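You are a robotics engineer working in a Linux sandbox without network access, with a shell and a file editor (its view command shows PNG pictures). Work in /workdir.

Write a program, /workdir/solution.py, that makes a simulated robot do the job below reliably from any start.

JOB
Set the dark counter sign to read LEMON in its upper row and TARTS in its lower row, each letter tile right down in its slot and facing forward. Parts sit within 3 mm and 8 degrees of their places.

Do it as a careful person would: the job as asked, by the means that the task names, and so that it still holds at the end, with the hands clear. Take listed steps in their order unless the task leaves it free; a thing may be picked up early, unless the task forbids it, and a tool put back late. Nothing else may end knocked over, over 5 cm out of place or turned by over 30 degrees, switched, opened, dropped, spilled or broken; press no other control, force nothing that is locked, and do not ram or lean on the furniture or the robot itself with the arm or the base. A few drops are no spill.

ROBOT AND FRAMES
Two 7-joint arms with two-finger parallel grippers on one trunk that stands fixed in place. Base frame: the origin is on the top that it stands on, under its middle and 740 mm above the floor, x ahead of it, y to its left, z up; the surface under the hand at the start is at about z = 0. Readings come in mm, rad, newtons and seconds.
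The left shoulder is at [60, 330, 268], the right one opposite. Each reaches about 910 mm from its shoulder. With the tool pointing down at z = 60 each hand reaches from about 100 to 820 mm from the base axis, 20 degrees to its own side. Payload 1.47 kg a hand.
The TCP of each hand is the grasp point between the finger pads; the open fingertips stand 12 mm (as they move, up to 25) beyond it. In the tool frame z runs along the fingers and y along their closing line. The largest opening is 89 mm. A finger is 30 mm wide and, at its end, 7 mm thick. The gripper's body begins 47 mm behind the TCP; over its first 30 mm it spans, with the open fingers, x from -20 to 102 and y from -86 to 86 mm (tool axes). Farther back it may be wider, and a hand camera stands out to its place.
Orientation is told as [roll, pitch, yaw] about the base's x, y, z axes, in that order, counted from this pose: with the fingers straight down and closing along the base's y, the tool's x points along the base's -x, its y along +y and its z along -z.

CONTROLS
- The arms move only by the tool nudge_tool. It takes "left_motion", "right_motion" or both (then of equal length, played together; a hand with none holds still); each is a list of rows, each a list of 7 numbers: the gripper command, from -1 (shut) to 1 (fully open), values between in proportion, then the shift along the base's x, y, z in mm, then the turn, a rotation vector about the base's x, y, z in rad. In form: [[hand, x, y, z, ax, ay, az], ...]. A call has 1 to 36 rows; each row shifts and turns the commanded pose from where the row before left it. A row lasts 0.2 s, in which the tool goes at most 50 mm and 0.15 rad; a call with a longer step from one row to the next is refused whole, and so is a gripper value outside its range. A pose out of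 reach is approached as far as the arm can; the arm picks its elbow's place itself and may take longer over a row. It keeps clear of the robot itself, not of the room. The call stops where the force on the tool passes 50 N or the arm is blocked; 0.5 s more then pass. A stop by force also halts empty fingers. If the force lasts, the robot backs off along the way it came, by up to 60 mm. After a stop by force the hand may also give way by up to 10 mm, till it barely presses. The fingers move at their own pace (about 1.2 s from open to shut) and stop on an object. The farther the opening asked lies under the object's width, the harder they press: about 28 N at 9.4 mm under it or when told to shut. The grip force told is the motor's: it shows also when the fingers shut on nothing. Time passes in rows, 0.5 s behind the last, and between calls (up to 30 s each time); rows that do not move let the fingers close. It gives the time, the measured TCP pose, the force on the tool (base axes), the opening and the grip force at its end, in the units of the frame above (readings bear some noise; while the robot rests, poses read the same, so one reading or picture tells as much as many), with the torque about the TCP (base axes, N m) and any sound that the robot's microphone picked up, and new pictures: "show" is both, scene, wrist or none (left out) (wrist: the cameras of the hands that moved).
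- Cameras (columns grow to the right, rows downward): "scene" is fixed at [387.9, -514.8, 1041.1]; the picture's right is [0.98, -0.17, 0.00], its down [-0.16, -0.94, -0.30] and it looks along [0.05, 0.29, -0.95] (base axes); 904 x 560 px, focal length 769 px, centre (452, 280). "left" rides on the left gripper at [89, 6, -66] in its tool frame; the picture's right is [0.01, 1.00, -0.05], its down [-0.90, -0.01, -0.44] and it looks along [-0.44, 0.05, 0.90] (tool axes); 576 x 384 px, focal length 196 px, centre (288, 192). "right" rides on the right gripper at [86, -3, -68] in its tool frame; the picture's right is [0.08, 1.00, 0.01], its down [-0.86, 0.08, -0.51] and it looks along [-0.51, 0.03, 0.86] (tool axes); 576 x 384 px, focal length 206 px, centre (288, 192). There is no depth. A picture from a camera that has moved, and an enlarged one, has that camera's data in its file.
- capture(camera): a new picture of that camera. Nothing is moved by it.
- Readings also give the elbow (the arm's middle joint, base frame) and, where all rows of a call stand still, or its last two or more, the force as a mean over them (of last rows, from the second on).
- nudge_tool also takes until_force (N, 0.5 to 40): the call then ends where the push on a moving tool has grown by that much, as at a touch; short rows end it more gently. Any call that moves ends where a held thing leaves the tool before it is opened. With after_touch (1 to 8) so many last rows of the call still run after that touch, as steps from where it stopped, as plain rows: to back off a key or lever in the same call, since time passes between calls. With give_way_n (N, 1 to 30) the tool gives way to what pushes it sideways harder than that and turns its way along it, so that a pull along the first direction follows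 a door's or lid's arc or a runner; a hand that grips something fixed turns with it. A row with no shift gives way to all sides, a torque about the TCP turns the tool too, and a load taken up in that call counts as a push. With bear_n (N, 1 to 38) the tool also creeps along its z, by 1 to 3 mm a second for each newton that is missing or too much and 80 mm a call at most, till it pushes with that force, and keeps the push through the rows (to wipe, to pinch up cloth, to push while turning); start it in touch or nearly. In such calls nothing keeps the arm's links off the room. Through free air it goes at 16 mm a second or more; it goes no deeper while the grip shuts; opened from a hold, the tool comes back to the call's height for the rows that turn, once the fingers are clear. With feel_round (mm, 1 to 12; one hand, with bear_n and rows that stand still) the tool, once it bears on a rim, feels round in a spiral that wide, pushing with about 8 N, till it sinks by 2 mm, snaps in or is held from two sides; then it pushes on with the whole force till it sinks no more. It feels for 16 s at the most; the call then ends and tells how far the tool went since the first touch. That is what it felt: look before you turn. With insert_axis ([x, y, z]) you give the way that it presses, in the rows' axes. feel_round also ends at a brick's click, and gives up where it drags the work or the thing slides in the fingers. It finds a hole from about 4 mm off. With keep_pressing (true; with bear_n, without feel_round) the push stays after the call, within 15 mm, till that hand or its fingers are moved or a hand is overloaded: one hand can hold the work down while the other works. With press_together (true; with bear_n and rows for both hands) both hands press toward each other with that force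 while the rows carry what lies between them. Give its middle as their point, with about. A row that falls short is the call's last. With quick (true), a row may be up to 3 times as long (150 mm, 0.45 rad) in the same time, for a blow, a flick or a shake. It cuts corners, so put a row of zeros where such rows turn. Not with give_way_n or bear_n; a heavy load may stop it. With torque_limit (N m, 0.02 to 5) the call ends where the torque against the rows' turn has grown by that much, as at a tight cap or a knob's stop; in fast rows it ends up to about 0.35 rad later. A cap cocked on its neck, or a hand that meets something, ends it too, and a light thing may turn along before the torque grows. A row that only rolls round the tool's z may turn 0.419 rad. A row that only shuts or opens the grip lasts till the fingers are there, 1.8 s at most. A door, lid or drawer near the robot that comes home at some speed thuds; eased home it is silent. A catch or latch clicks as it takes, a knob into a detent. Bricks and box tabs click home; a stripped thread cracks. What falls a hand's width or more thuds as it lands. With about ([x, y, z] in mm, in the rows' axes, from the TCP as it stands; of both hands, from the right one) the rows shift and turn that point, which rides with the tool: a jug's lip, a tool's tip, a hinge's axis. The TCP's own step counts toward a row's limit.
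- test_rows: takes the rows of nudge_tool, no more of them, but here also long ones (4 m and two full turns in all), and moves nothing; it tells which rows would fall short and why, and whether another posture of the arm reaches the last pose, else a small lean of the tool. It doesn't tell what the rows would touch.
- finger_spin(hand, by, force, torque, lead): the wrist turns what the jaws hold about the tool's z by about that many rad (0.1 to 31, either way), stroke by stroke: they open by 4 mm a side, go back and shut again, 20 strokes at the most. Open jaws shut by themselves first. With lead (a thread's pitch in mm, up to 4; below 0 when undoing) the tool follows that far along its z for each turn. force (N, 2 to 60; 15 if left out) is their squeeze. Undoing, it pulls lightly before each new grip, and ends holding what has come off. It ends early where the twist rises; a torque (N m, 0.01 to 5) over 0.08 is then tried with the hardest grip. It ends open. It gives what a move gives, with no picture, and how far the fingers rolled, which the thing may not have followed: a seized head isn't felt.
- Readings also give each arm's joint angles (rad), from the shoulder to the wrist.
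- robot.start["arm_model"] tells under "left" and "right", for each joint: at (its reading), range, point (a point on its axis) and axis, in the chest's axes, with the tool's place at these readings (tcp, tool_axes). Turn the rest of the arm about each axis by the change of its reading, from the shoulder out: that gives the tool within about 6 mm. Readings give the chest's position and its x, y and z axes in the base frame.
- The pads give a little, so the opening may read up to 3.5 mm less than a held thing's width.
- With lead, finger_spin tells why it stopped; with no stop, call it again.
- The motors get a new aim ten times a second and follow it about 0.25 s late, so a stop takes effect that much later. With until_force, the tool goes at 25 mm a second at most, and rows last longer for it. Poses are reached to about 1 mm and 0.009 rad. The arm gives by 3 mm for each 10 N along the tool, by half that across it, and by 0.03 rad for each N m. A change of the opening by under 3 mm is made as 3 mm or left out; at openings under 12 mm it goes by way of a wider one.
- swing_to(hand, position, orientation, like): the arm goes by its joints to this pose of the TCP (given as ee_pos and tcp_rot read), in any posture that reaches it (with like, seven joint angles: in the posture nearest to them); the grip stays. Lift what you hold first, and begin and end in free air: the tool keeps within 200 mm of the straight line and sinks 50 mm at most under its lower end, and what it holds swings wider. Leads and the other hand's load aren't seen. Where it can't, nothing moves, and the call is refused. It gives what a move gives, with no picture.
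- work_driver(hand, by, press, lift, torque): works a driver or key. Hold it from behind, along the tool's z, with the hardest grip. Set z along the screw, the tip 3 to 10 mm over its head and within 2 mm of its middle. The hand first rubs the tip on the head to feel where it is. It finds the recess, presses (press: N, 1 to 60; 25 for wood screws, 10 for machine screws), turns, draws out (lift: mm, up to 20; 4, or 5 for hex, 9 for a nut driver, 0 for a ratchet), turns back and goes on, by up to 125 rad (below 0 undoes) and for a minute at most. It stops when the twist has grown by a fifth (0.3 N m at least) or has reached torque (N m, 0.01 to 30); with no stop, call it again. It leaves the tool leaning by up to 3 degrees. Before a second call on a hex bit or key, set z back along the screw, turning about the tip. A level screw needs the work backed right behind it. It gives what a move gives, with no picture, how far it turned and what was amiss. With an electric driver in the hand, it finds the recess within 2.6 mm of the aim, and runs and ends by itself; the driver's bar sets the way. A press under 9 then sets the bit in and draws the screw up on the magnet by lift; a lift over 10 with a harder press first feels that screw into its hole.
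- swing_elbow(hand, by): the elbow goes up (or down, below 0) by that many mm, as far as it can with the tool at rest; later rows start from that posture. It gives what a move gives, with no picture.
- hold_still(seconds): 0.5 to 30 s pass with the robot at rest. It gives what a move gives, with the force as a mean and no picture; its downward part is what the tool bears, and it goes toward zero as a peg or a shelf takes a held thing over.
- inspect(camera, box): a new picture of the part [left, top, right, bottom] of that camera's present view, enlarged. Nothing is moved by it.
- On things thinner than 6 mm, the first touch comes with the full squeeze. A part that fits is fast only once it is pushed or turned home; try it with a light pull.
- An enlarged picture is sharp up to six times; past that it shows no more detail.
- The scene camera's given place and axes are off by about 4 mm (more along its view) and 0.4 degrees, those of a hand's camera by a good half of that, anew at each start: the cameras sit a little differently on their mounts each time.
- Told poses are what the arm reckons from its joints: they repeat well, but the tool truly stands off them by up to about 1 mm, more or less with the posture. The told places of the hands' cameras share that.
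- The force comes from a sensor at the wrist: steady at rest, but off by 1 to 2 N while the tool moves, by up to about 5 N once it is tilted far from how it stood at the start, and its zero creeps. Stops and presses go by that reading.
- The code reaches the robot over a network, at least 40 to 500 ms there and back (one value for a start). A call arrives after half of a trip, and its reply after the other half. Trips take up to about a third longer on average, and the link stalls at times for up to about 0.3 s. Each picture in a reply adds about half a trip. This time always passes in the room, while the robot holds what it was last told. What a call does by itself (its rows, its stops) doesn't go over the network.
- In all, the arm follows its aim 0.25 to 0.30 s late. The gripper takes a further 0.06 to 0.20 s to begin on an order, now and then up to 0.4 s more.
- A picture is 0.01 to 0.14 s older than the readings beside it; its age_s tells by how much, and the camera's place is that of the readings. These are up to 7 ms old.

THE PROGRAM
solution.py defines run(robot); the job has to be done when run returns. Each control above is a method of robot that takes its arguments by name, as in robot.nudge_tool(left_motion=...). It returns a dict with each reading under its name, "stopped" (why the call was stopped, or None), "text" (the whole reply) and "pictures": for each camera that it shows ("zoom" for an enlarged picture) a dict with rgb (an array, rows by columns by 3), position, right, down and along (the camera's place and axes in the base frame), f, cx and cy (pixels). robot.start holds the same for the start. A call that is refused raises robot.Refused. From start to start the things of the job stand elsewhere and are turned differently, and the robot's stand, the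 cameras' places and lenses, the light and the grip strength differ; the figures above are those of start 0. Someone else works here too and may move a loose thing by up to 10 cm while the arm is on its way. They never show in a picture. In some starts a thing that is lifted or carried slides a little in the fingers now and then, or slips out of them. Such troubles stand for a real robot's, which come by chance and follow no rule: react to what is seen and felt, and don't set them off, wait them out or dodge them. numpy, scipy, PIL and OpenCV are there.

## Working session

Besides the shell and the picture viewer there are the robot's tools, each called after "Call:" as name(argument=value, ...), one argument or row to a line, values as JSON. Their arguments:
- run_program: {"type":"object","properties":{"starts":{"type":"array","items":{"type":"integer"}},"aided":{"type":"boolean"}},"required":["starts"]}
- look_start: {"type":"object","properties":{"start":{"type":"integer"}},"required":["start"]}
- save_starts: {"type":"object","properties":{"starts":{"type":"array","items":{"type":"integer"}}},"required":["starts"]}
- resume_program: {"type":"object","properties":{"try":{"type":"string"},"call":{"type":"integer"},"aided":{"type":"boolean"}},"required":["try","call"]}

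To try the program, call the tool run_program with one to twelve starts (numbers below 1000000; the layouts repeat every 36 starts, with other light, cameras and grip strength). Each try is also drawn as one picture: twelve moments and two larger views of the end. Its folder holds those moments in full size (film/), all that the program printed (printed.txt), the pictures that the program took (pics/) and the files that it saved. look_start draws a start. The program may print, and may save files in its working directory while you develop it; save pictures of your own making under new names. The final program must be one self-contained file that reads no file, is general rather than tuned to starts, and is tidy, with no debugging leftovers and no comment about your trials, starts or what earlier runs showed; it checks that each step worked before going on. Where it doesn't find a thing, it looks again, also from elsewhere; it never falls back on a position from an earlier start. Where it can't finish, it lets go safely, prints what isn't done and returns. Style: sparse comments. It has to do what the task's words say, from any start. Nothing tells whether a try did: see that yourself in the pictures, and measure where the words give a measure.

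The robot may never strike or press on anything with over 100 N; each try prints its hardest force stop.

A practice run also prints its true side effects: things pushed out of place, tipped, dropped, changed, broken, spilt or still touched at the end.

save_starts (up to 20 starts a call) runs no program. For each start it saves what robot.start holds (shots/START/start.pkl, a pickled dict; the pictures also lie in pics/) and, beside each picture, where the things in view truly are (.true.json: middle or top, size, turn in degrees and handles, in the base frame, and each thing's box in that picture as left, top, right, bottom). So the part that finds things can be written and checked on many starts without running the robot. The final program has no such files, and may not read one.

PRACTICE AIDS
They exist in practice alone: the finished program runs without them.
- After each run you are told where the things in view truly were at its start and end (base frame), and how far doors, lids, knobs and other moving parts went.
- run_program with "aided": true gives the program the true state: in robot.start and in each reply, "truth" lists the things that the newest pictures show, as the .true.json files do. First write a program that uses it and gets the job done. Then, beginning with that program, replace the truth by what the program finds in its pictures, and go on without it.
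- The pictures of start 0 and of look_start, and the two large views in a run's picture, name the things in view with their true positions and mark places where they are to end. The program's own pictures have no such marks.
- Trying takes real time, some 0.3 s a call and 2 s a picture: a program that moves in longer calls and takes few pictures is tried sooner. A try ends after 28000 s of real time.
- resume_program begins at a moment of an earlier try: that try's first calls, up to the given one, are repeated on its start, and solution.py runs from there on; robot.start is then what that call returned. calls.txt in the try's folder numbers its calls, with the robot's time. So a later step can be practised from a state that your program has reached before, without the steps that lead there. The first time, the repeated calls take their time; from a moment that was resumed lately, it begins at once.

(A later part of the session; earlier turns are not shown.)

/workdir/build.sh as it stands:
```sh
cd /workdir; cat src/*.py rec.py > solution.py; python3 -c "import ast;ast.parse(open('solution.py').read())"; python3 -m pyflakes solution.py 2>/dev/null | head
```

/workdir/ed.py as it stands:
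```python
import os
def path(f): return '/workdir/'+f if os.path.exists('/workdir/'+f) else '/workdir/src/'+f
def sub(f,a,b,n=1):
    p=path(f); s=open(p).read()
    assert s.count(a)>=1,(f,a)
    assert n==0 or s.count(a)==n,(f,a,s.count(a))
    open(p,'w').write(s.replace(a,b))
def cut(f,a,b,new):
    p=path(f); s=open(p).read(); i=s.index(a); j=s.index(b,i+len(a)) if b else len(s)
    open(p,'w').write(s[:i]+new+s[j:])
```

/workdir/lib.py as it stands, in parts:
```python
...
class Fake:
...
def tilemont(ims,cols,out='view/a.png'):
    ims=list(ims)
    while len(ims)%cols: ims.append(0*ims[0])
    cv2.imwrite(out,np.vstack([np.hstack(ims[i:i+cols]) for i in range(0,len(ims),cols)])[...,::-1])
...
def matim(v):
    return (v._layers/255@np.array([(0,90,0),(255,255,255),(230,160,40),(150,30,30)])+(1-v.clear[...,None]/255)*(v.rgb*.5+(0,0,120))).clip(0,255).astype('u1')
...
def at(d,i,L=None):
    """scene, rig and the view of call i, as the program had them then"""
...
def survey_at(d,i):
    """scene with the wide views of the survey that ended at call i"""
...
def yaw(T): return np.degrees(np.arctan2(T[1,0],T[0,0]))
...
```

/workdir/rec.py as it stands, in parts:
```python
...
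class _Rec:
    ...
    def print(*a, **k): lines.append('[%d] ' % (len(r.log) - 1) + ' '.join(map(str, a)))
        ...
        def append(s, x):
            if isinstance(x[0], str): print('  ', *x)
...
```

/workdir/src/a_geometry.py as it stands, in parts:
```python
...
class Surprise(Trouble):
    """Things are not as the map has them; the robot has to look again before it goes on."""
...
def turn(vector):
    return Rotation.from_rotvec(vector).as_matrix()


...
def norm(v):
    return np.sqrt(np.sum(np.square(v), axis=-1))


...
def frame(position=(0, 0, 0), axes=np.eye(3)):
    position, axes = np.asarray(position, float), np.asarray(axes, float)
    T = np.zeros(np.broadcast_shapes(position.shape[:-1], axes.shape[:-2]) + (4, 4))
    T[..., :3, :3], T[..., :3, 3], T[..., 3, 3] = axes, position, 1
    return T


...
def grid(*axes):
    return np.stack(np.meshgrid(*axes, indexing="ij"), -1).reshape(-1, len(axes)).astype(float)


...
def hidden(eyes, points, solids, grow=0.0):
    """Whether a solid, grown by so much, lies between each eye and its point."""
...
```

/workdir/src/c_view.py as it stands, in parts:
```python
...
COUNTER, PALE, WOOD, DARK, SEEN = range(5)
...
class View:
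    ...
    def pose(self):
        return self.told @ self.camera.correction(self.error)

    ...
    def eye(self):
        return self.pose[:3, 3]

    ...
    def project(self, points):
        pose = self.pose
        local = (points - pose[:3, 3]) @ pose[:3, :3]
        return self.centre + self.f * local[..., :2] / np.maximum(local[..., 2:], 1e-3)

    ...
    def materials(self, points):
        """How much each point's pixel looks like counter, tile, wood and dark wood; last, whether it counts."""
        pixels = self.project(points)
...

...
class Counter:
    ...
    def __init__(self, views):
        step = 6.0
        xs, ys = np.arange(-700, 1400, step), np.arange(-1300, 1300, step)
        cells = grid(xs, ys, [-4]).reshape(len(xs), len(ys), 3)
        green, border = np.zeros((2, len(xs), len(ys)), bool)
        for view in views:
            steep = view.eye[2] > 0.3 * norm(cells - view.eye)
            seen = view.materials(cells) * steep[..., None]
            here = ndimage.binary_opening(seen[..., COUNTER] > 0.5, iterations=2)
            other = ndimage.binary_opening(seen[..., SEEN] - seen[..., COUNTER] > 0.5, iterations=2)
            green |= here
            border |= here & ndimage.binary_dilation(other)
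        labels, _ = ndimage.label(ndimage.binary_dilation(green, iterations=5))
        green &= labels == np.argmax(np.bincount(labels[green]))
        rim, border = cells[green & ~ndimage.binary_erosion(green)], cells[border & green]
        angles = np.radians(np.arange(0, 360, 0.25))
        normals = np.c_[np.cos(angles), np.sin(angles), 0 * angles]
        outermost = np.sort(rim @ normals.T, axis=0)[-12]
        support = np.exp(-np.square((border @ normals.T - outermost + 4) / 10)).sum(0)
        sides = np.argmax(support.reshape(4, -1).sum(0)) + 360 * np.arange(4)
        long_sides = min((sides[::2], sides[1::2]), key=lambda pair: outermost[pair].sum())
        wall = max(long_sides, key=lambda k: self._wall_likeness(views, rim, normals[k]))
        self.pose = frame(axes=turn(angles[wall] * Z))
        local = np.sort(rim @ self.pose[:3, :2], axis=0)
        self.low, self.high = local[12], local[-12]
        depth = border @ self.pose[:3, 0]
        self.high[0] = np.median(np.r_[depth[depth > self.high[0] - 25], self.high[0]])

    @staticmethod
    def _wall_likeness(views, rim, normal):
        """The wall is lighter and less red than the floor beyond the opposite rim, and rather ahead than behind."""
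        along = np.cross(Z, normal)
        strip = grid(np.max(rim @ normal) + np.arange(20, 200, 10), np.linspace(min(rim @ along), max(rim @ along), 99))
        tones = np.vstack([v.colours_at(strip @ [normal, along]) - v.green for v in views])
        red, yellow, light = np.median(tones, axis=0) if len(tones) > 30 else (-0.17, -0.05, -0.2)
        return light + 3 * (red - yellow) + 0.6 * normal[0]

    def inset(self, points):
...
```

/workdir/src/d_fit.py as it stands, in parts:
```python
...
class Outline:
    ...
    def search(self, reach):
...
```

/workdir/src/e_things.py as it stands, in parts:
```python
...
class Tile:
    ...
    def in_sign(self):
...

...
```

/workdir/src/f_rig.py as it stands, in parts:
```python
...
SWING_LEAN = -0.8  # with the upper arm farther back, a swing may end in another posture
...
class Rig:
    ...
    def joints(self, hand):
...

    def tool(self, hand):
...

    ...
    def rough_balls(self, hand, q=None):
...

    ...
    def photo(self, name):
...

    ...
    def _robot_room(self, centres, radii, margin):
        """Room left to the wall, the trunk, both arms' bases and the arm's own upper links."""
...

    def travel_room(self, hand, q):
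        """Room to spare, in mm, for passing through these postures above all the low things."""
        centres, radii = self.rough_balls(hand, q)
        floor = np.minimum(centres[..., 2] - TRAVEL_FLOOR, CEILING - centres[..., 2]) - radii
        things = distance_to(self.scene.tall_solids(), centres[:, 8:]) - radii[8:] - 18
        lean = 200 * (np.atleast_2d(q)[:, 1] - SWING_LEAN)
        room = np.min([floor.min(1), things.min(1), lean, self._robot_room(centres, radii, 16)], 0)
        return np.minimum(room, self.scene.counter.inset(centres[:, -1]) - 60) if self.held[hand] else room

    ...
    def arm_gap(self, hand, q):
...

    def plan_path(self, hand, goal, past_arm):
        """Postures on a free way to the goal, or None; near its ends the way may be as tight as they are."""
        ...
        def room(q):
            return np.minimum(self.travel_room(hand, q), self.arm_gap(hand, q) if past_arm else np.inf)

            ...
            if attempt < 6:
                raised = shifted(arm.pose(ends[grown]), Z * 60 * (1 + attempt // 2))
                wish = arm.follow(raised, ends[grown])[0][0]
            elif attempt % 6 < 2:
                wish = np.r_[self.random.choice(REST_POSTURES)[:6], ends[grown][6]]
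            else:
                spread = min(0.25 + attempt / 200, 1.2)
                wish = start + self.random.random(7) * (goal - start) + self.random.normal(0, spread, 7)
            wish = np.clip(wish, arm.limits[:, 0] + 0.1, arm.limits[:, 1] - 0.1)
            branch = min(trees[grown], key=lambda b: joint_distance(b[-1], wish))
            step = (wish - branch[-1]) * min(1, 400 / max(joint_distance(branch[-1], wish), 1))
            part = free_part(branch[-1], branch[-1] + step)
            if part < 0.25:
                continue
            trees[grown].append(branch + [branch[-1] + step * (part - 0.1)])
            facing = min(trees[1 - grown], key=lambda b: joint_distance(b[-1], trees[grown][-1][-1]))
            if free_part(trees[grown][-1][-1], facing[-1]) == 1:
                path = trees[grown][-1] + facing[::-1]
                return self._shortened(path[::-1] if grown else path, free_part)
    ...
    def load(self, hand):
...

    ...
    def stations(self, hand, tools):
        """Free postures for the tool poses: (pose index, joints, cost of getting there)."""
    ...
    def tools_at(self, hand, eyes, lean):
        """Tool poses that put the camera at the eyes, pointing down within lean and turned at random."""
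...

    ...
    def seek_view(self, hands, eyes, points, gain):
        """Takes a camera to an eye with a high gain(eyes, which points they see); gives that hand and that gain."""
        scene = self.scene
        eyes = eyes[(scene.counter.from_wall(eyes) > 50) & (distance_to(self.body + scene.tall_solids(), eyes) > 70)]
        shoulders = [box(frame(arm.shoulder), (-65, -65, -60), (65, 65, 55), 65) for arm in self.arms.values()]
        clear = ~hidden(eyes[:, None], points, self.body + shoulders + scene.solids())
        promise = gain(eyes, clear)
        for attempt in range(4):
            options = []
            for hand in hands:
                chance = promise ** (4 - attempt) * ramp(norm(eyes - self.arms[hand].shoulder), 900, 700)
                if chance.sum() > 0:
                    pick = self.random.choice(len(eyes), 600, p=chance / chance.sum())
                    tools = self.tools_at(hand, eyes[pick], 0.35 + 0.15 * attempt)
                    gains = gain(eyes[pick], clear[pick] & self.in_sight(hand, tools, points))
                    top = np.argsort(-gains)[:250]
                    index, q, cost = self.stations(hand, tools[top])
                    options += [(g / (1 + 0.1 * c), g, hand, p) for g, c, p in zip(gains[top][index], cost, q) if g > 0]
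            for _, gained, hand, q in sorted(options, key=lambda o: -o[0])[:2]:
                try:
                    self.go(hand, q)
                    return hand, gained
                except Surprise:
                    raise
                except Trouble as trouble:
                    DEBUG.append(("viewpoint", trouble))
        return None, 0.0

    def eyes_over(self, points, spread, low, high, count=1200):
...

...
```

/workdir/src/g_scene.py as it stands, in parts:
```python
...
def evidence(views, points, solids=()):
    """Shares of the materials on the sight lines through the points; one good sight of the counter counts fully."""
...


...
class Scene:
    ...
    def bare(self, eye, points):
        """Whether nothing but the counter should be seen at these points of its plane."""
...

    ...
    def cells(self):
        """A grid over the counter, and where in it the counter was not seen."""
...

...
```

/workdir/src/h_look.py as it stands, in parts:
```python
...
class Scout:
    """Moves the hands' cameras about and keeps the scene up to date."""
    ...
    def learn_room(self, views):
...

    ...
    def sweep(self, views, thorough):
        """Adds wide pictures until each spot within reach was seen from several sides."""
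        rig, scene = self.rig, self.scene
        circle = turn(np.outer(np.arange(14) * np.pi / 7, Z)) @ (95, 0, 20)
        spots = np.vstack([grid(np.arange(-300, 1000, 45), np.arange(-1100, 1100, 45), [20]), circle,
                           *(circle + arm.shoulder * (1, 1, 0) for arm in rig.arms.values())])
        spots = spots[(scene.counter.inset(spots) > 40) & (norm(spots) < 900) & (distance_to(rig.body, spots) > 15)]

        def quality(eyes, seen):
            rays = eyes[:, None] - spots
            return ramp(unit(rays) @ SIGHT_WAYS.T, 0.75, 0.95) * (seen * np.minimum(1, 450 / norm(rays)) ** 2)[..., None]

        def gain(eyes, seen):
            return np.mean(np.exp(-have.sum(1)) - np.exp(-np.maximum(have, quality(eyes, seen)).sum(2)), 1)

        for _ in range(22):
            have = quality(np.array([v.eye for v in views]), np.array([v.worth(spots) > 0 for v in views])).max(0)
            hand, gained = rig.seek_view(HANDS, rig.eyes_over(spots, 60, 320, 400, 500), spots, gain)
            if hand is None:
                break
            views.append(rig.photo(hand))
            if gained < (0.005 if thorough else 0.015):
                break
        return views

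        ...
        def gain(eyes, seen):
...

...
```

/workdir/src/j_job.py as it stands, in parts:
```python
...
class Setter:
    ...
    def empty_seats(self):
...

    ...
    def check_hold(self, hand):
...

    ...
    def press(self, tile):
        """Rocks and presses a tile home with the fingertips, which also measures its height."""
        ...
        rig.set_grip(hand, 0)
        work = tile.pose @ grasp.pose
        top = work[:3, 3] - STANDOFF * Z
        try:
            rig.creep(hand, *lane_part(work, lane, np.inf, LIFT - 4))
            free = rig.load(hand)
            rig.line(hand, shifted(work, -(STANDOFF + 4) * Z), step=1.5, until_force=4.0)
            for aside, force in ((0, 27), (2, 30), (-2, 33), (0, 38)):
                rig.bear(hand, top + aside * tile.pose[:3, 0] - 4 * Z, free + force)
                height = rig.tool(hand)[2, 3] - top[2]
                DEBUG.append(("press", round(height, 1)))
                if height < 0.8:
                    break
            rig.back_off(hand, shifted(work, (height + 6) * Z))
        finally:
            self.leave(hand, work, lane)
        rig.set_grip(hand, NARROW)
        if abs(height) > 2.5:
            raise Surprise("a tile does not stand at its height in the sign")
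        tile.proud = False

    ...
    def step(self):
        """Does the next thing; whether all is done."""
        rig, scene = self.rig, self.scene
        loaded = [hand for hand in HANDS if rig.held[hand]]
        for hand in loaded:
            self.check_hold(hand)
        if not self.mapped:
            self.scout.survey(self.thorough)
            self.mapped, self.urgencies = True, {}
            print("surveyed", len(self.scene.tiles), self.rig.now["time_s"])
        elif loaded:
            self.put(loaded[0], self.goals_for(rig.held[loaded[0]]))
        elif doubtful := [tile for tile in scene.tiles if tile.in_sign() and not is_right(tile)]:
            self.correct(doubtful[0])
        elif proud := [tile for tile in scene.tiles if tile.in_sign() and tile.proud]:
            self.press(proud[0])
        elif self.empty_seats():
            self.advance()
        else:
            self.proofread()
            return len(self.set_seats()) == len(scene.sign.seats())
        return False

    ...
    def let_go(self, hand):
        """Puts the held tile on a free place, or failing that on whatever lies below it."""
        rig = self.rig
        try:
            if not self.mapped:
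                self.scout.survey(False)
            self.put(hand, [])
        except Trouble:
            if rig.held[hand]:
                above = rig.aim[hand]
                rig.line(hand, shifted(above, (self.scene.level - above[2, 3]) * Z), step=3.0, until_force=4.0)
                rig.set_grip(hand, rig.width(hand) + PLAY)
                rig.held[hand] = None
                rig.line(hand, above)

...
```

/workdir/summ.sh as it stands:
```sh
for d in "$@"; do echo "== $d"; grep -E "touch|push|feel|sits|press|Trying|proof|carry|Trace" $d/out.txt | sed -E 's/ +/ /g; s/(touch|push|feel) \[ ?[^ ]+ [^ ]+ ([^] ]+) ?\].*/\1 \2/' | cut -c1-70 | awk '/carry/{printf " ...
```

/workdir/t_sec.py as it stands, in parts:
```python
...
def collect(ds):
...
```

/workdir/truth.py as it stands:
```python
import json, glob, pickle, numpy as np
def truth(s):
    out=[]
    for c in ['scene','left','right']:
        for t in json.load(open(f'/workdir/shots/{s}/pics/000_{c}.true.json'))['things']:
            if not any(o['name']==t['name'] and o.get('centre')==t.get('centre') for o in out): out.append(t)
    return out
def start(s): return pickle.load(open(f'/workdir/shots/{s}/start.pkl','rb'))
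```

View /workdir/view/a.png

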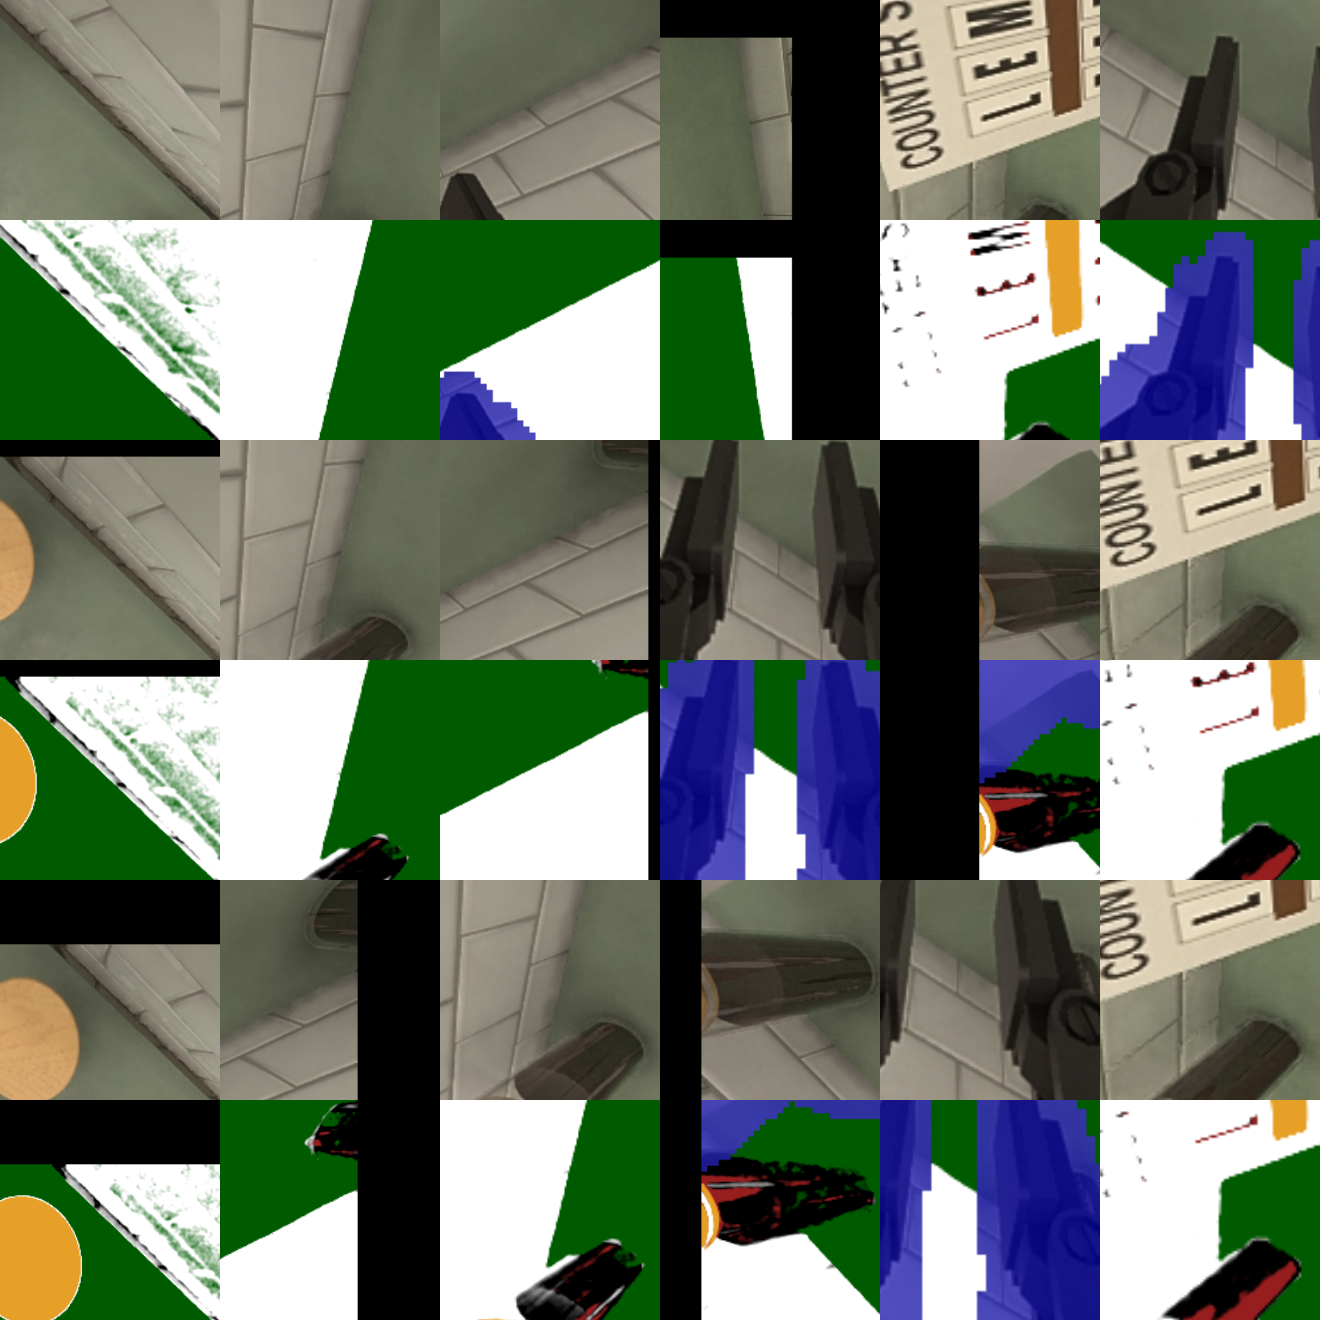

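```bash
cd /workdir && export OMP_NUM_THREADS=1 OPENBLAS_NUM_THREADS=1; cat t_wall.py | head -30; cat > /tmp/e.py <<'E'
from ed import *
cut('src/c_view.py','''        green, border = np.zeros((2, len(xs), len(ys)), bool)''','''    @staticmethod
    def _wall_likeness''','''        greens, others, borders = np.zeros((3, len(xs), len(ys)))
        for view in views:
            steep = view.eye[2] > 0.3 * norm(cells - view.eye)
            seen = view.materials(cells) * steep[..., None]
            green = ndimage.binary_opening(seen[..., COUNTER] > 0.8, iterations=2)
            other = ndimage.binary_opening(seen[..., SEEN] - seen[..., COUNTER] > 0.2, iterations=2)
            greens, others, borders = greens + green, others + other, borders + (green & ndimage.binary_dilation(other))
        green = greens > 0.4 * others
        labels, _ = ndimage.label(ndimage.binary_dilation(green, iterations=5))
        green &= labels == np.argmax(np.bincount(labels[green]))
        rim, on_border = cells[green & ~ndimage.binary_erosion(green)], green & (borders > 0)
        border, weights = cells[on_border], borders[on_border]
        angles = np.radians(np.arange(0, 360, 0.25))
        normals = np.c_[np.cos(angles), np.sin(angles), 0 * angles]
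        outermost = np.sort(rim @ normals.T, axis=0)[-12]
        support = np.exp(-np.square((border @ normals.T - outermost + 4) / 10)).sum(0)
        sides = np.argmax(support.reshape(4, -1).sum(0)) + 360 * np.arange(4)
        long_sides = min((sides[::2], sides[1::2]), key=lambda pair: outermost[pair].sum())
        wall = max(long_sides, key=lambda k: self._wall_likeness(views, rim, normals[k]))
        self.pose = frame(axes=turn(angles[wall] * Z))
        local = np.sort(rim @ self.pose[:3, :2], axis=0)
        self.low, self.high = local[12], local[-12]
        # The wall may mirror the green; its foot is where most pictures see the green end.
        depths = self.high[0] - np.arange(150)
        self.outer = self.high[0]
        self.high[0] = depths[np.argmax(np.exp(-np.square((border @ normals[wall] - depths[:, None]) / 8)) @ weights)]

''')
E
PYTHONPATH=. python3 /tmp/e.py; sed -n '/^class Counter/,/_wall_likeness(views, rim, normal)/p' src/c_view.py | tail -12; cat > t_wall2.py <<'E'
exec(open('lib.py').read())
import sys,re,gc
for d in sys.argv[1:]:
    try: i=int(re.search(r'\[(\d+)\] calibrated',open(d+'/out.txt').read())[1])
    except Exception: continue
    L=pickle.load(open(d+'/log.pkl','rb'))[:i]; SS=pickle.load(open(d+'/states.pkl','rb')); old=SS[max(SS)]['counter']
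    for _,_,o in L:
        if isinstance(o,dict):
            for p in o['pictures'].values(): p['rgb']=cv2.imdecode(p['rgb'],1)
    sc=Scene(); rig=Rig(Fake(L[0][2]),sc); s=Scout(rig,sc); cs=[sc.counter]; vs=[]; n=0
    for nm,k,o in L[1:]:
        if not isinstance(o,dict): continue
        if 'left_ee_pos' in o: rig.now=o
        if nm=='capture':
            vs.append(rig.view(k['camera'],o['pictures'][k['camera']])); n+=1
            if n==4: s.learn_room(vs); vs=[]; cs.append(sc.counter)
    s.learn_room(vs); cs.append(sc.counter); c=sc.counter
    print(d[5:],'old %.1f %.0f'%(yaw(old['pose']),old['high'][0]),'|',*['%.1f %.0f(+%.0f)'%(yaw(c.pose),c.high[0],c.outer-c.high[0]) for c in cs],'size',(old['high']-old['low']).round(),(c.high-c.low).round(),flush=True)
    del L,sc,rig,s,vs; gc.collect()
E
python3 t_wall2.py runs/024_* > o1.txt & python3 t_wall2.py runs/021_* runs/022_start{5,15,21} runs/023_* > o2.txt; wait; cat o1.txt o2.txt
```

```text
exec(open('lib.py').read())
LL=[];_f=Counter._wall_likeness
def g(*a): LL.append(_f(*a)); return LL[-1]
Counter._wall_likeness=staticmethod(g)
for s in list(range(36))+[36,40,45,57,72,81]:
    sc=Scene(); rig=Rig(Fake(start(s)),sc); Scout(rig,sc); C=sc.counter
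    print(s,'%.0f'%np.degrees(np.arctan2(C.pose[1,0],C.pose[0,0])),int(C.high[0]),*(C.high-C.low).astype(int),'%.1f'%abs(LL[-1]-LL[-2]),end=' | ')
        long_sides = min((sides[::2], sides[1::2]), key=lambda pair: outermost[pair].sum())
        wall = max(long_sides, key=lambda k: self._wall_likeness(views, rim, normals[k]))
        self.pose = frame(axes=turn(angles[wall] * Z))
        local = np.sort(rim @ self.pose[:3, :2], axis=0)
        self.low, self.high = local[12], local[-12]
        # The wall may mirror the green; its foot is where most pictures see the green end.
        depths = self.high[0] - np.arange(150)
        self.outer = self.high[0]
        self.high[0] = depths[np.argmax(np.exp(-np.square((border @ normals[wall] - depths[:, None]) / 8)) @ weights)]

    @staticmethod
    def _wall_likeness(views, rim, normal):
024_start10 old 39.5 604 | 39.5 606(+9) 39.5 604(+12) 39.5 602(+3) size [ 853. 1344.] [ 850. 1337.]
024_start11 old 54.8 540 | 54.8 535(+6) 54.5 540(+6) 55.0 537(+6) size [ 859. 1354.] [ 849. 1332.]
024_start20 old 10.2 586 | 10.2 583(+3) 10.2 585(+4) 10.0 586(+5) size [ 861. 1356.] [ 858. 1344.]
024_start3 old 9.0 762 | 9.2 758(+6) 9.0 759(+6) 9.0 759(+6) size [ 851. 1346.] [ 847. 1343.]
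024_start7 old 41.0 615 | 42.3 609(+8) 40.8 610(+5) 40.8 612(+6) size [ 849. 1351.] [ 843. 1344.]
024_start8 old 41.7 651 | 41.2 619(+3) 41.7 615(+5) 42.0 613(+5) size [ 892. 1347.] [ 853. 1334.]
021_start0 old 45.2 607 | 45.5 610(+5) 45.5 607(+5) 45.2 608(+2) size [ 868. 1357.] [ 860. 1349.]
021_start1 old 5.5 806 | 5.8 808(+6) 6.0 806(+6) 5.8 805(+7) size [ 862. 1364.] [ 858. 1361.]
021_start2 old 33.8 553 | 33.5 551(+14) 33.5 551(+15) 34.0 550(+8) size [ 857. 1355.] [ 852. 1343.]
021_start29 old -77.2 453 | -77.2 455(+6) -77.0 456(+7) -77.5 447(+7) size [ 851. 1343.] [ 844. 1336.]
022_start5 old 32.2 578 | 32.2 574(+3) 32.2 577(+4) 32.2 576(+6) size [ 854. 1343.] [ 850. 1336.]
022_start15 old 87.2 462 | 87.0 468(+6) 87.2 449(+19) 87.0 452(+20) size [ 865. 1356.] [ 847. 1340.]
022_start21 old -57.7 553 | -57.5 557(+9) -57.7 551(+10) -57.7 550(+10) size [ 853. 1352.] [ 846. 1341.]
023_start17 old -9.2 670 | -9.2 666(+7) -9.2 670(+5) -9.0 668(+6) size [ 864. 1341.] [ 856. 1334.]
023_start18 old 10.0 726 | 10.0 726(+5) 9.8 727(+4) 10.0 726(+5) size [ 850. 1358.] [ 847. 1338.]
023_start4 old 85.0 455 | 84.8 456(+6) 84.8 455(+4) 84.8 455(+4) size [ 848. 1333.] [ 845. 1331.]
023_start6 old 30.5 628 | 30.2 632(+4) 30.5 627(+5) 30.5 627(+4) size [ 860. 1341.] [ 852. 1336.]
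023_start9 old 47.0 602 | 46.8 599(+4) 46.8 600(+5) 47.0 599(+4) size [ 862. 1362.] [ 853. 1351.]
```

```bash
cd /workdir && export OMP_NUM_THREADS=1 OPENBLAS_NUM_THREADS=1; PYTHONPATH=. python3 -c "
from ed import *
sub('src/c_view.py','        self.outer = self.high[0]\n','')"; grep -h newcomer runs/02[1-4]*/out.txt | tr '\n' ' '; sh summ.sh runs/024_start8 | cut -c1-250; cat > /tmp/a.py <<'E'
exec(open('lib.py').read())
d='runs/024_start8'
st0,sc0,rig0=survey_at(d,79)
st,sc,rig,v=at(d,332); sc.views=sc0.views
for t in v.truth:
    if 'centre' in t and 'tile' in t['name']: print(t['name'],t['centre'],min(norm(u.pose[:3,3]-t['centre']) for u in sc.tiles).round(1))
im=v.rgb.copy()
spots = grid(np.arange(0, 800, CELL),np.arange(-700,700,CELL), [sc.level])
sight = v.materials(spots)
covered = (sight[:, SEEN] > 0.99) & (sight[:, PALE:SEEN].sum(1) > 0.7) & sc.bare(v.eye, spots)
covered &= ~hidden(v.eye, spots, sc.clutter + sc.body, 15) & (evidence(sc.views, spots)[:, COUNTER] > 0.9)
for p in v.project(spots[covered]): cv2.circle(im,tuple(map(int,p)),2,(255,0,0),-1)
tilemont([im,matim(v)],2)
E
python3 /tmp/a.py
```

```text
[98] newcomer 25184.0 [159] newcomer 26880.0 [175] newcomer 8464.0 [215] newcomer 8688.0 [263] newcomer 5824.0 [328] newcomer 7216.0 [345] newcomer 9680.0 [411] newcomer 9728.0 [438] newcomer 6848.0 [507] newcomer 7712.0 [521] newcomer 4320.0 [594] newcomer 4032.0 [618] newcomer 8512.0 [675] newcomer 10256.0 [689] newcomer 5024.0 [872] newcomer 4064.0 [956] newcomer 6128.0 [1037] newcomer 27888.0 [1276] newcomer 10112.0 [1344] newcomer 12336.0 [1358] newcomer 8736.0 [1426] newcomer 8976.0 [1446] newcomer 7280.0 [1458] newcomer 8608.0 [1532] newcomer 8752.0 [332] newcomer 640.0 == runs/024_start8

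[121]T touch 9.6 push 0.9 sits 3.81 1.0 0.6
[148]S touch 8.8 push 0.3 sits 3.67 1.0 0.6
[180]A touch 8.4 push 7.6 feel 2.7 press 0.3
[233]R touch 14. push 9.1 feel 6.8 press 6.1 press 6.2 press 0.7
[300]M touch 10.1 push 1. sits 3.72 0.5 1.1
[330]O ! something new stands in the way
[395]None ! a tile is not seen where it should be
[454]L touch 7.7 push -0.7 sits 3.55 0.2 -0.6
[498]E touch 7.9 push 5.2 press -0.2
[548]O touch 8.1 push -0.6 sits 3.22 0.2 0.6
[584]N touch 8.1 push 3.7 press 0.1 ! no tile is found for T
[715]None ! a tile is not seen where it should be
[799]T touch 8.4 push -1.4 sits 3.64 0.5 0.0 proofread LEMONTARST
letter t tile [524.0, -302.0, 24.0] 120.7
letter a tile [286.0, -167.0, 36.0] 5.4
letter r tile [317.0, -134.0, 36.0] 5.6
letter t tile [253.0, -200.0, 36.0] 5.5
letter s tile [382.0, -70.0, 36.0] 5.5
letter l tile [64.0, 83.0, 24.0] 80.6
letter e tile [213.0, 20.0, 36.0] 6.2
letter m tile [280.0, -98.0, 66.0] 5.3
letter o tile [142.0, 78.0, 36.0] 6.2
letter n tile [212.0, 90.0, 66.0] 6.0
letter c tile [176.0, 119.0, 66.0] 6.0
letter h tile [247.0, 61.0, 66.0] 6.0
```

View /workdir/view/a.png

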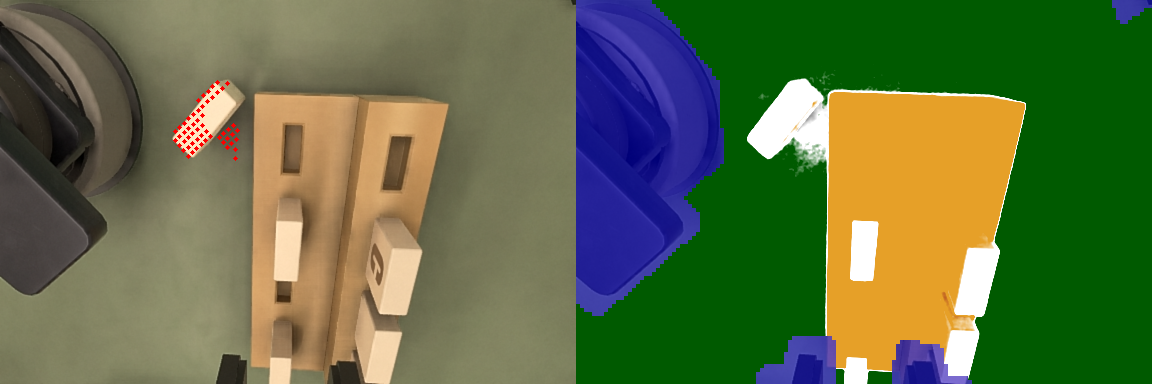

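```bash
cd /workdir && export OMP_NUM_THREADS=1 OPENBLAS_NUM_THREADS=1; cat > /tmp/e.py <<'E'
from ed import *
sub('src/j_job.py','''top + aside * tile.pose[:3, 0] - 4 * Z, free + force)
                height = rig.tool(hand)[2, 3] - top[2]
''','''top + aside * tile.pose[:3, 0] - 7 * Z, free + force)
                height, firm = rig.tool(hand)[2, 3] - top[2], rig.load(hand) > free + 15
''')
sub('src/j_job.py','if abs(height) > 2.5:','if height > 2.5 or not firm:')
sub('src/j_job.py','''        for hand in loaded:
            self.check_hold(hand)
''','''        proud = min((t for t in scene.tiles if t.in_sign() and t.proud), key=lambda t: len(t.tries), default=None)
        for hand in loaded:
            self.check_hold(hand)
''')
sub('src/j_job.py','''        elif proud := [tile for tile in scene.tiles if tile.in_sign() and tile.proud]:
            self.press(proud[0])
''','''        elif proud and (len(proud.tries) < 2 or not self.empty_seats()):
            self.press(proud)
''')
E
PYTHONPATH=. python3 /tmp/e.py; grep -c newcomer runs/02[1-4]*/out.txt | grep -v ':0'; awk -F'[][]' '$2>=883' runs/024_start20/out.txt | grep -v -E "bear|press " | cut -c1-110 | uniq -c | head -70
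```

```text
runs/023_start4/out.txt:25
runs/024_start8/out.txt:1
      1 [883] carry O [223.  18.  69.] right 0.5 [ 0.  0. -1.] [ 310. -201.   70.] 1648.6
      1 [885]    rack 0.95 199 [-0.6 -1.6  3.1] 0.2
      1 [885]    tile 1.0 32 [ 0.2 -0.1  0. ] 0.8
      1 [887]    rack 0.96 137 [0.1 0.2 3.3] 0.0
      1 [887]    tile 1.0 28 [ 0.1 -0.   0. ] 0.8
      1 [889]    width -0.1 [0.2, -0.3, 1.1] 27.7
      1 [893]    grip 3.77 [-0.6  0.   4. ] 1.0
      1 [895]    grip 3.78 [-0.3  0.   0.3] 0.3
      1 [896]    rack 0.86 295 [-0.8  1.2  0.6] 0.1
      1 [898]    grip 3.65 [-3.4  0.   2.8] 1.0
      1 [899]    rack 0.8 232 [-0.1  0.3  2.2] 0.1
      1 [901]    touch [0.1 0.1 9.1] [0.4, -0.8, -2.3] 1681.1
      1 [910]    push [-0.1  0.4  0.9]
      1 [913]    rack 0.88 235 [-0.4  0.1  2.4] 0.1
      1 [913]    sits 3.53 1.2 2.9
      1 [914] Trying again: no tile is found for S
      1 [970] surveyed 14 1786.9
      1 [981] carry S [  88. -413.   30.] right 2.8 [-0.5  0.  -0.9] [ 310. -269.   38.] 1819.0
      1 [983]    tile 1.0 47 [1.9 0.8 0. ] 0.3
      1 [986]    tile 1.0 49 [-1.1 -0.1  0. ] 0.2
      1 [989] Trying again: a move ended early: the arm fell short
      8 [991]    viewpoint no free way for the arm
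      1 [991] surveyed 17 1842.8
      1 [993] rival [215. 102.  67.] 0.22 0 63
      1 [994] rival [224.  62.  66.] 0.51 0 63
      1 [995] rival [179.  45.  38.] 0.19 0 63
      1 [996] rival [208. -38.  39.] 0.51 0 37
      1 [997] rival [155. -39.   4.] 0.31 0 55
      1 [998] rival [ 343. -226.   79.] 0.46 0 68
      1 [1000] rival [215. 101.  67.] 0.25 0 63
      1 [1001] rival [223.  62.  67.] 0.48 0 63
      1 [1002] rival [178.  44.  38.] 0.25 0 63
      1 [1003] rival [208. -37.  39.] 0.54 0 37
      1 [1004] rival [153. -38.   5.] 0.33 0 55
      1 [1005] rival [ 344. -227.   79.] 0.4 0 67
      1 [1007] rival [280. 425.  67.] 0.35 0 63
      1 [1008] rival [301. 472.  39.] 0.3 0 63
      1 [1009] rival [227.  64.  66.] 0.27 0 63
      1 [1010] rival [206. -37.  38.] 0.27 0 63
      1 [1012] rival [280. 424.  67.] 0.21 0 63
      1 [1013] rival [302. 471.  38.] 0.16 0 55
      1 [1013] Trying again: no tile is found for S
      8 [1016]    viewpoint no free way for the arm
      1 [1016] surveyed 11 1894.0
      1 [1022] Trying again: no tile is found for S
      1 [1025]    viewpoint no free way for the arm
      8 [1030]    viewpoint no free way for the arm
      1 [1030] surveyed 13 1942.9
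      3 [1030]    viewpoint no free way for the arm
      8 [1038]    viewpoint no free way for the arm
      1 [1038] Trying again: no tile is found for S
      2 [1041]    viewpoint no free way for the arm
      8 [1043]    viewpoint no free way for the arm
      1 [1043] surveyed 9 2024.8
      1 [1053] carry None [ 214. -110.   38.] left 0.3 [ 0.  0. -1.] [400. -50.  27.] 2065.3
      1 [1055]    rack 0.55 176 [0. 0. 0.] 0.0
      1 [1055] Trying again: a stand is not seen where it was
      1 [1058]    viewpoint no free way for the arm
      8 [1060]    viewpoint no free way for the arm
      1 [1060] surveyed 14 2080.2
      1 [1078] rival [ 341. -228.   67.] 0.49 0.84 37
      1 [1080] rival [ 347. -208.  101.] 0.15 0 46
      1 [1084]    rack 0.99 259 [ 1.  -2.6  0.4] 1.3
      1 [1105]    rack 0.94 336 [-0.3  0.4  0.4] 0.1
      1 [1127]    rack 0.86 395 [-0.2  0.4  0.7] 0.1
      1 [1149]    rack 0.82 335 [-0.4  0.3  0.7] 0.0
      8 [1171]    viewpoint no free way for the arm
      1 [1171] Trying again: no tile is found for NS
      2 [1174]    viewpoint no free way for the arm
      8 [1179]    viewpoint no free way for the arm
```

```bash
cd /workdir && export OMP_NUM_THREADS=1 OPENBLAS_NUM_THREADS=1; python3 t_calls.py runs/024_start20 982-992 | cut -c1-150; cat > /tmp/a.py <<'E'
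exec(open('lib.py').read())
d='runs/024_start20'
st,sc,rig,v=at(d,990)
for i in (987,988,989): print([l for l in st.L[i][2]['text'].split('\n') if 'reach' in l or 'right_joint' in l])
sc.tiles, sc.blocks, sc.sign, sc.card = [], [], None, None
sc.clutter = [box(frame(), (-2000, -2000, -500), (2000, 2000, TALL))]
q=rig.joints('right'); print(q,rig.travel_room('right',q),rig.arms['right'].limits.T)
c,r=rig.rough_balls('right'); print(rig._robot_room(c,r,16),(c[0,8:,2]-r[8:]).min())
E
python3 /tmp/a.py
```

```text
982 swing right [0 0 0] [199.9, -468.7, 260.2] [0.2, -0.3, -0.2] 23.2 1824.4 
983 inspect right []
984 nudge right [ -75.5   39.4 -147.2] [125.4, -428.8, 112.5] [0.3, -0.6, 0.1] 23.2 1832.8 
985 nudge right [-13.3   6.6 -25.2] [112.0, -422.1, 87.7] [0.3, 0.0, 0.0] 23.2 1835.8 
986 inspect right [('letter s', [89.0, -412.0, 25.0], -26.0, 0)]
987 nudge right [-11.4   5.1 -37.6] [112.2, -422.4, 88.0] [0.3, -0.2, -0.2] 23.2 1837.1 
988 nudge right [101.  -50.4 210. ] [212.2, -473.3, 296.4] [-0.1, -0.1, -0.6] 23.2 1841.8 
989 nudge right [0. 0. 0.] [212.2, -473.3, 296.4] [0.0, 0.0, -0.6] 23.2 1842.8 
990 capture left []
991 capture right []
992 swing left [0 0 0] [122.2, -50.3, 307.0] [-0.5, -1.3, -0.6] 22.8 1875.6 
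['right_joint angles: [0.553, -2.019, -1.335, 2.855, -0.967, 2.424, 1.028]', "right hand out of reach, approached as far as the arm can: row 1 (row 1: the arm would meet the robot's body; short by 4.0 mm and 0.0 rad)"]
['right_joint angles: [1.026, -1.326, -0.909, 2.185, -0.496, 2.286, 0.974]']
['right_joint angles: [1.026, -1.326, -0.909, 2.185, -0.496, 2.286, 0.974]']
[ 1.03 -1.33 -0.91  2.19 -0.5   2.29  0.97] [-105.2] [[-3.05 -2.02 -3.05 -0.05 -3.05 -1.66 -3.05]
 [ 3.05  2.06  3.05  3.16  3.05  3.11  3.05]]
[57.] 264.3505372928397
```

```bash
cd /workdir && export OMP_NUM_THREADS=1 OPENBLAS_NUM_THREADS=1; cat > /tmp/e.py <<'E'
from ed import *
sub('src/f_rig.py','def travel_room(self, hand, q):','def travel_room(self, hand, q, least_lean=SWING_LEAN):')
sub('src/f_rig.py','200 * (np.atleast_2d(q)[:, 1] - SWING_LEAN)','200 * (np.atleast_2d(q)[:, 1] - least_lean)')
sub('src/f_rig.py','np.minimum(self.travel_room(hand, q), self.arm_gap(hand, q) if past_arm else np.inf)','np.minimum(self.travel_room(hand, q, -np.pi), self.arm_gap(hand, q) if past_arm else np.inf)')
sub('src/f_rig.py','''            wish = np.clip(wish, arm.limits[:, 0] + 0.1, arm.limits[:, 1] - 0.1)
''','''            wish = np.clip(wish, arm.limits[:, 0] + 0.1, arm.limits[:, 1] - 0.1)
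            wish[1] = max(wish[1], SWING_LEAN + 0.05)
''')
sub('src/f_rig.py','''                except Trouble as trouble:
                    DEBUG.append(("viewpoint", trouble))
''','''                except Trouble:
                    stuck.append(hand)
''')
sub('src/f_rig.py','''        promise = gain(eyes, clear)
''','''        promise, stuck = gain(eyes, clear), []
''')
sub('src/f_rig.py','''                    index, q, cost = self.stations(hand, tools[top])
''','''                    index, q, cost = self.stations(hand, tools[top])
                    cost += 10 * stuck.count(hand) ** 2
''')
sub('src/h_look.py','''            if hand is None:
                break
            views.append(rig.photo(hand))''','''            if hand is None and len(views) < 7:
                raise Surprise("the arms find no way to look over the counter")
            views += [rig.photo(hand)] if hand else []''')
E
PYTHONPATH=. python3 /tmp/e.py; cat >> /tmp/a.py <<'E'
_,qs,c=rig.stations('right',rig.tools_at('right',rig.eyes_over(np.array([[400,-300,0.]]),200,320,400,20),0.3))
print([ (p:=rig.plan_path('right',g,False)) and len(p) for g in qs[:10]])
E
python3 /tmp/a.py | tail -1; sh build.sh; python3 kin.py 0
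```

```text
[2, 2, 2, 2, 2, 2, 2, 2, 2, 2]
0 FAIL 131 sw 37s Er2.7 !a tile does not stand at its heighx2 noview Rl0.8 Sr0.7 !a tile does not stand at its heighx2 noview Tr0.7 Ar0.3 Tr0.3 !a tile does not stand at its heighx2 Ol0.9 Ll0.2 Nl0.5 !a tile does not stand at its heighx2 Mr0.3 !a tile does not stand at its heigh noview !a tile does not stand at its heighx3 noview !a tile does not
```

```bash
cd /workdir && export OMP_NUM_THREADS=1 OPENBLAS_NUM_THREADS=1; PYTHONPATH=. python3 -c "
from ed import *
sub('kin.py','rig.aim[h][:3,:3]))\n    rig.bear','rig.aim[h][:3,:3])); rig.now={**rig.now,h+\"_contact_force\":[0,0,30]}\n    rig.bear')"; python3 kin.py 0
```

```text
0 OK 60 sw 24s Er2.7 Sr0.7 Tr0.4 Rl0.8 Ar0.6 Tr0.5 Ol0.4 Nl0.4 Ll0.4 Mr0.6
```

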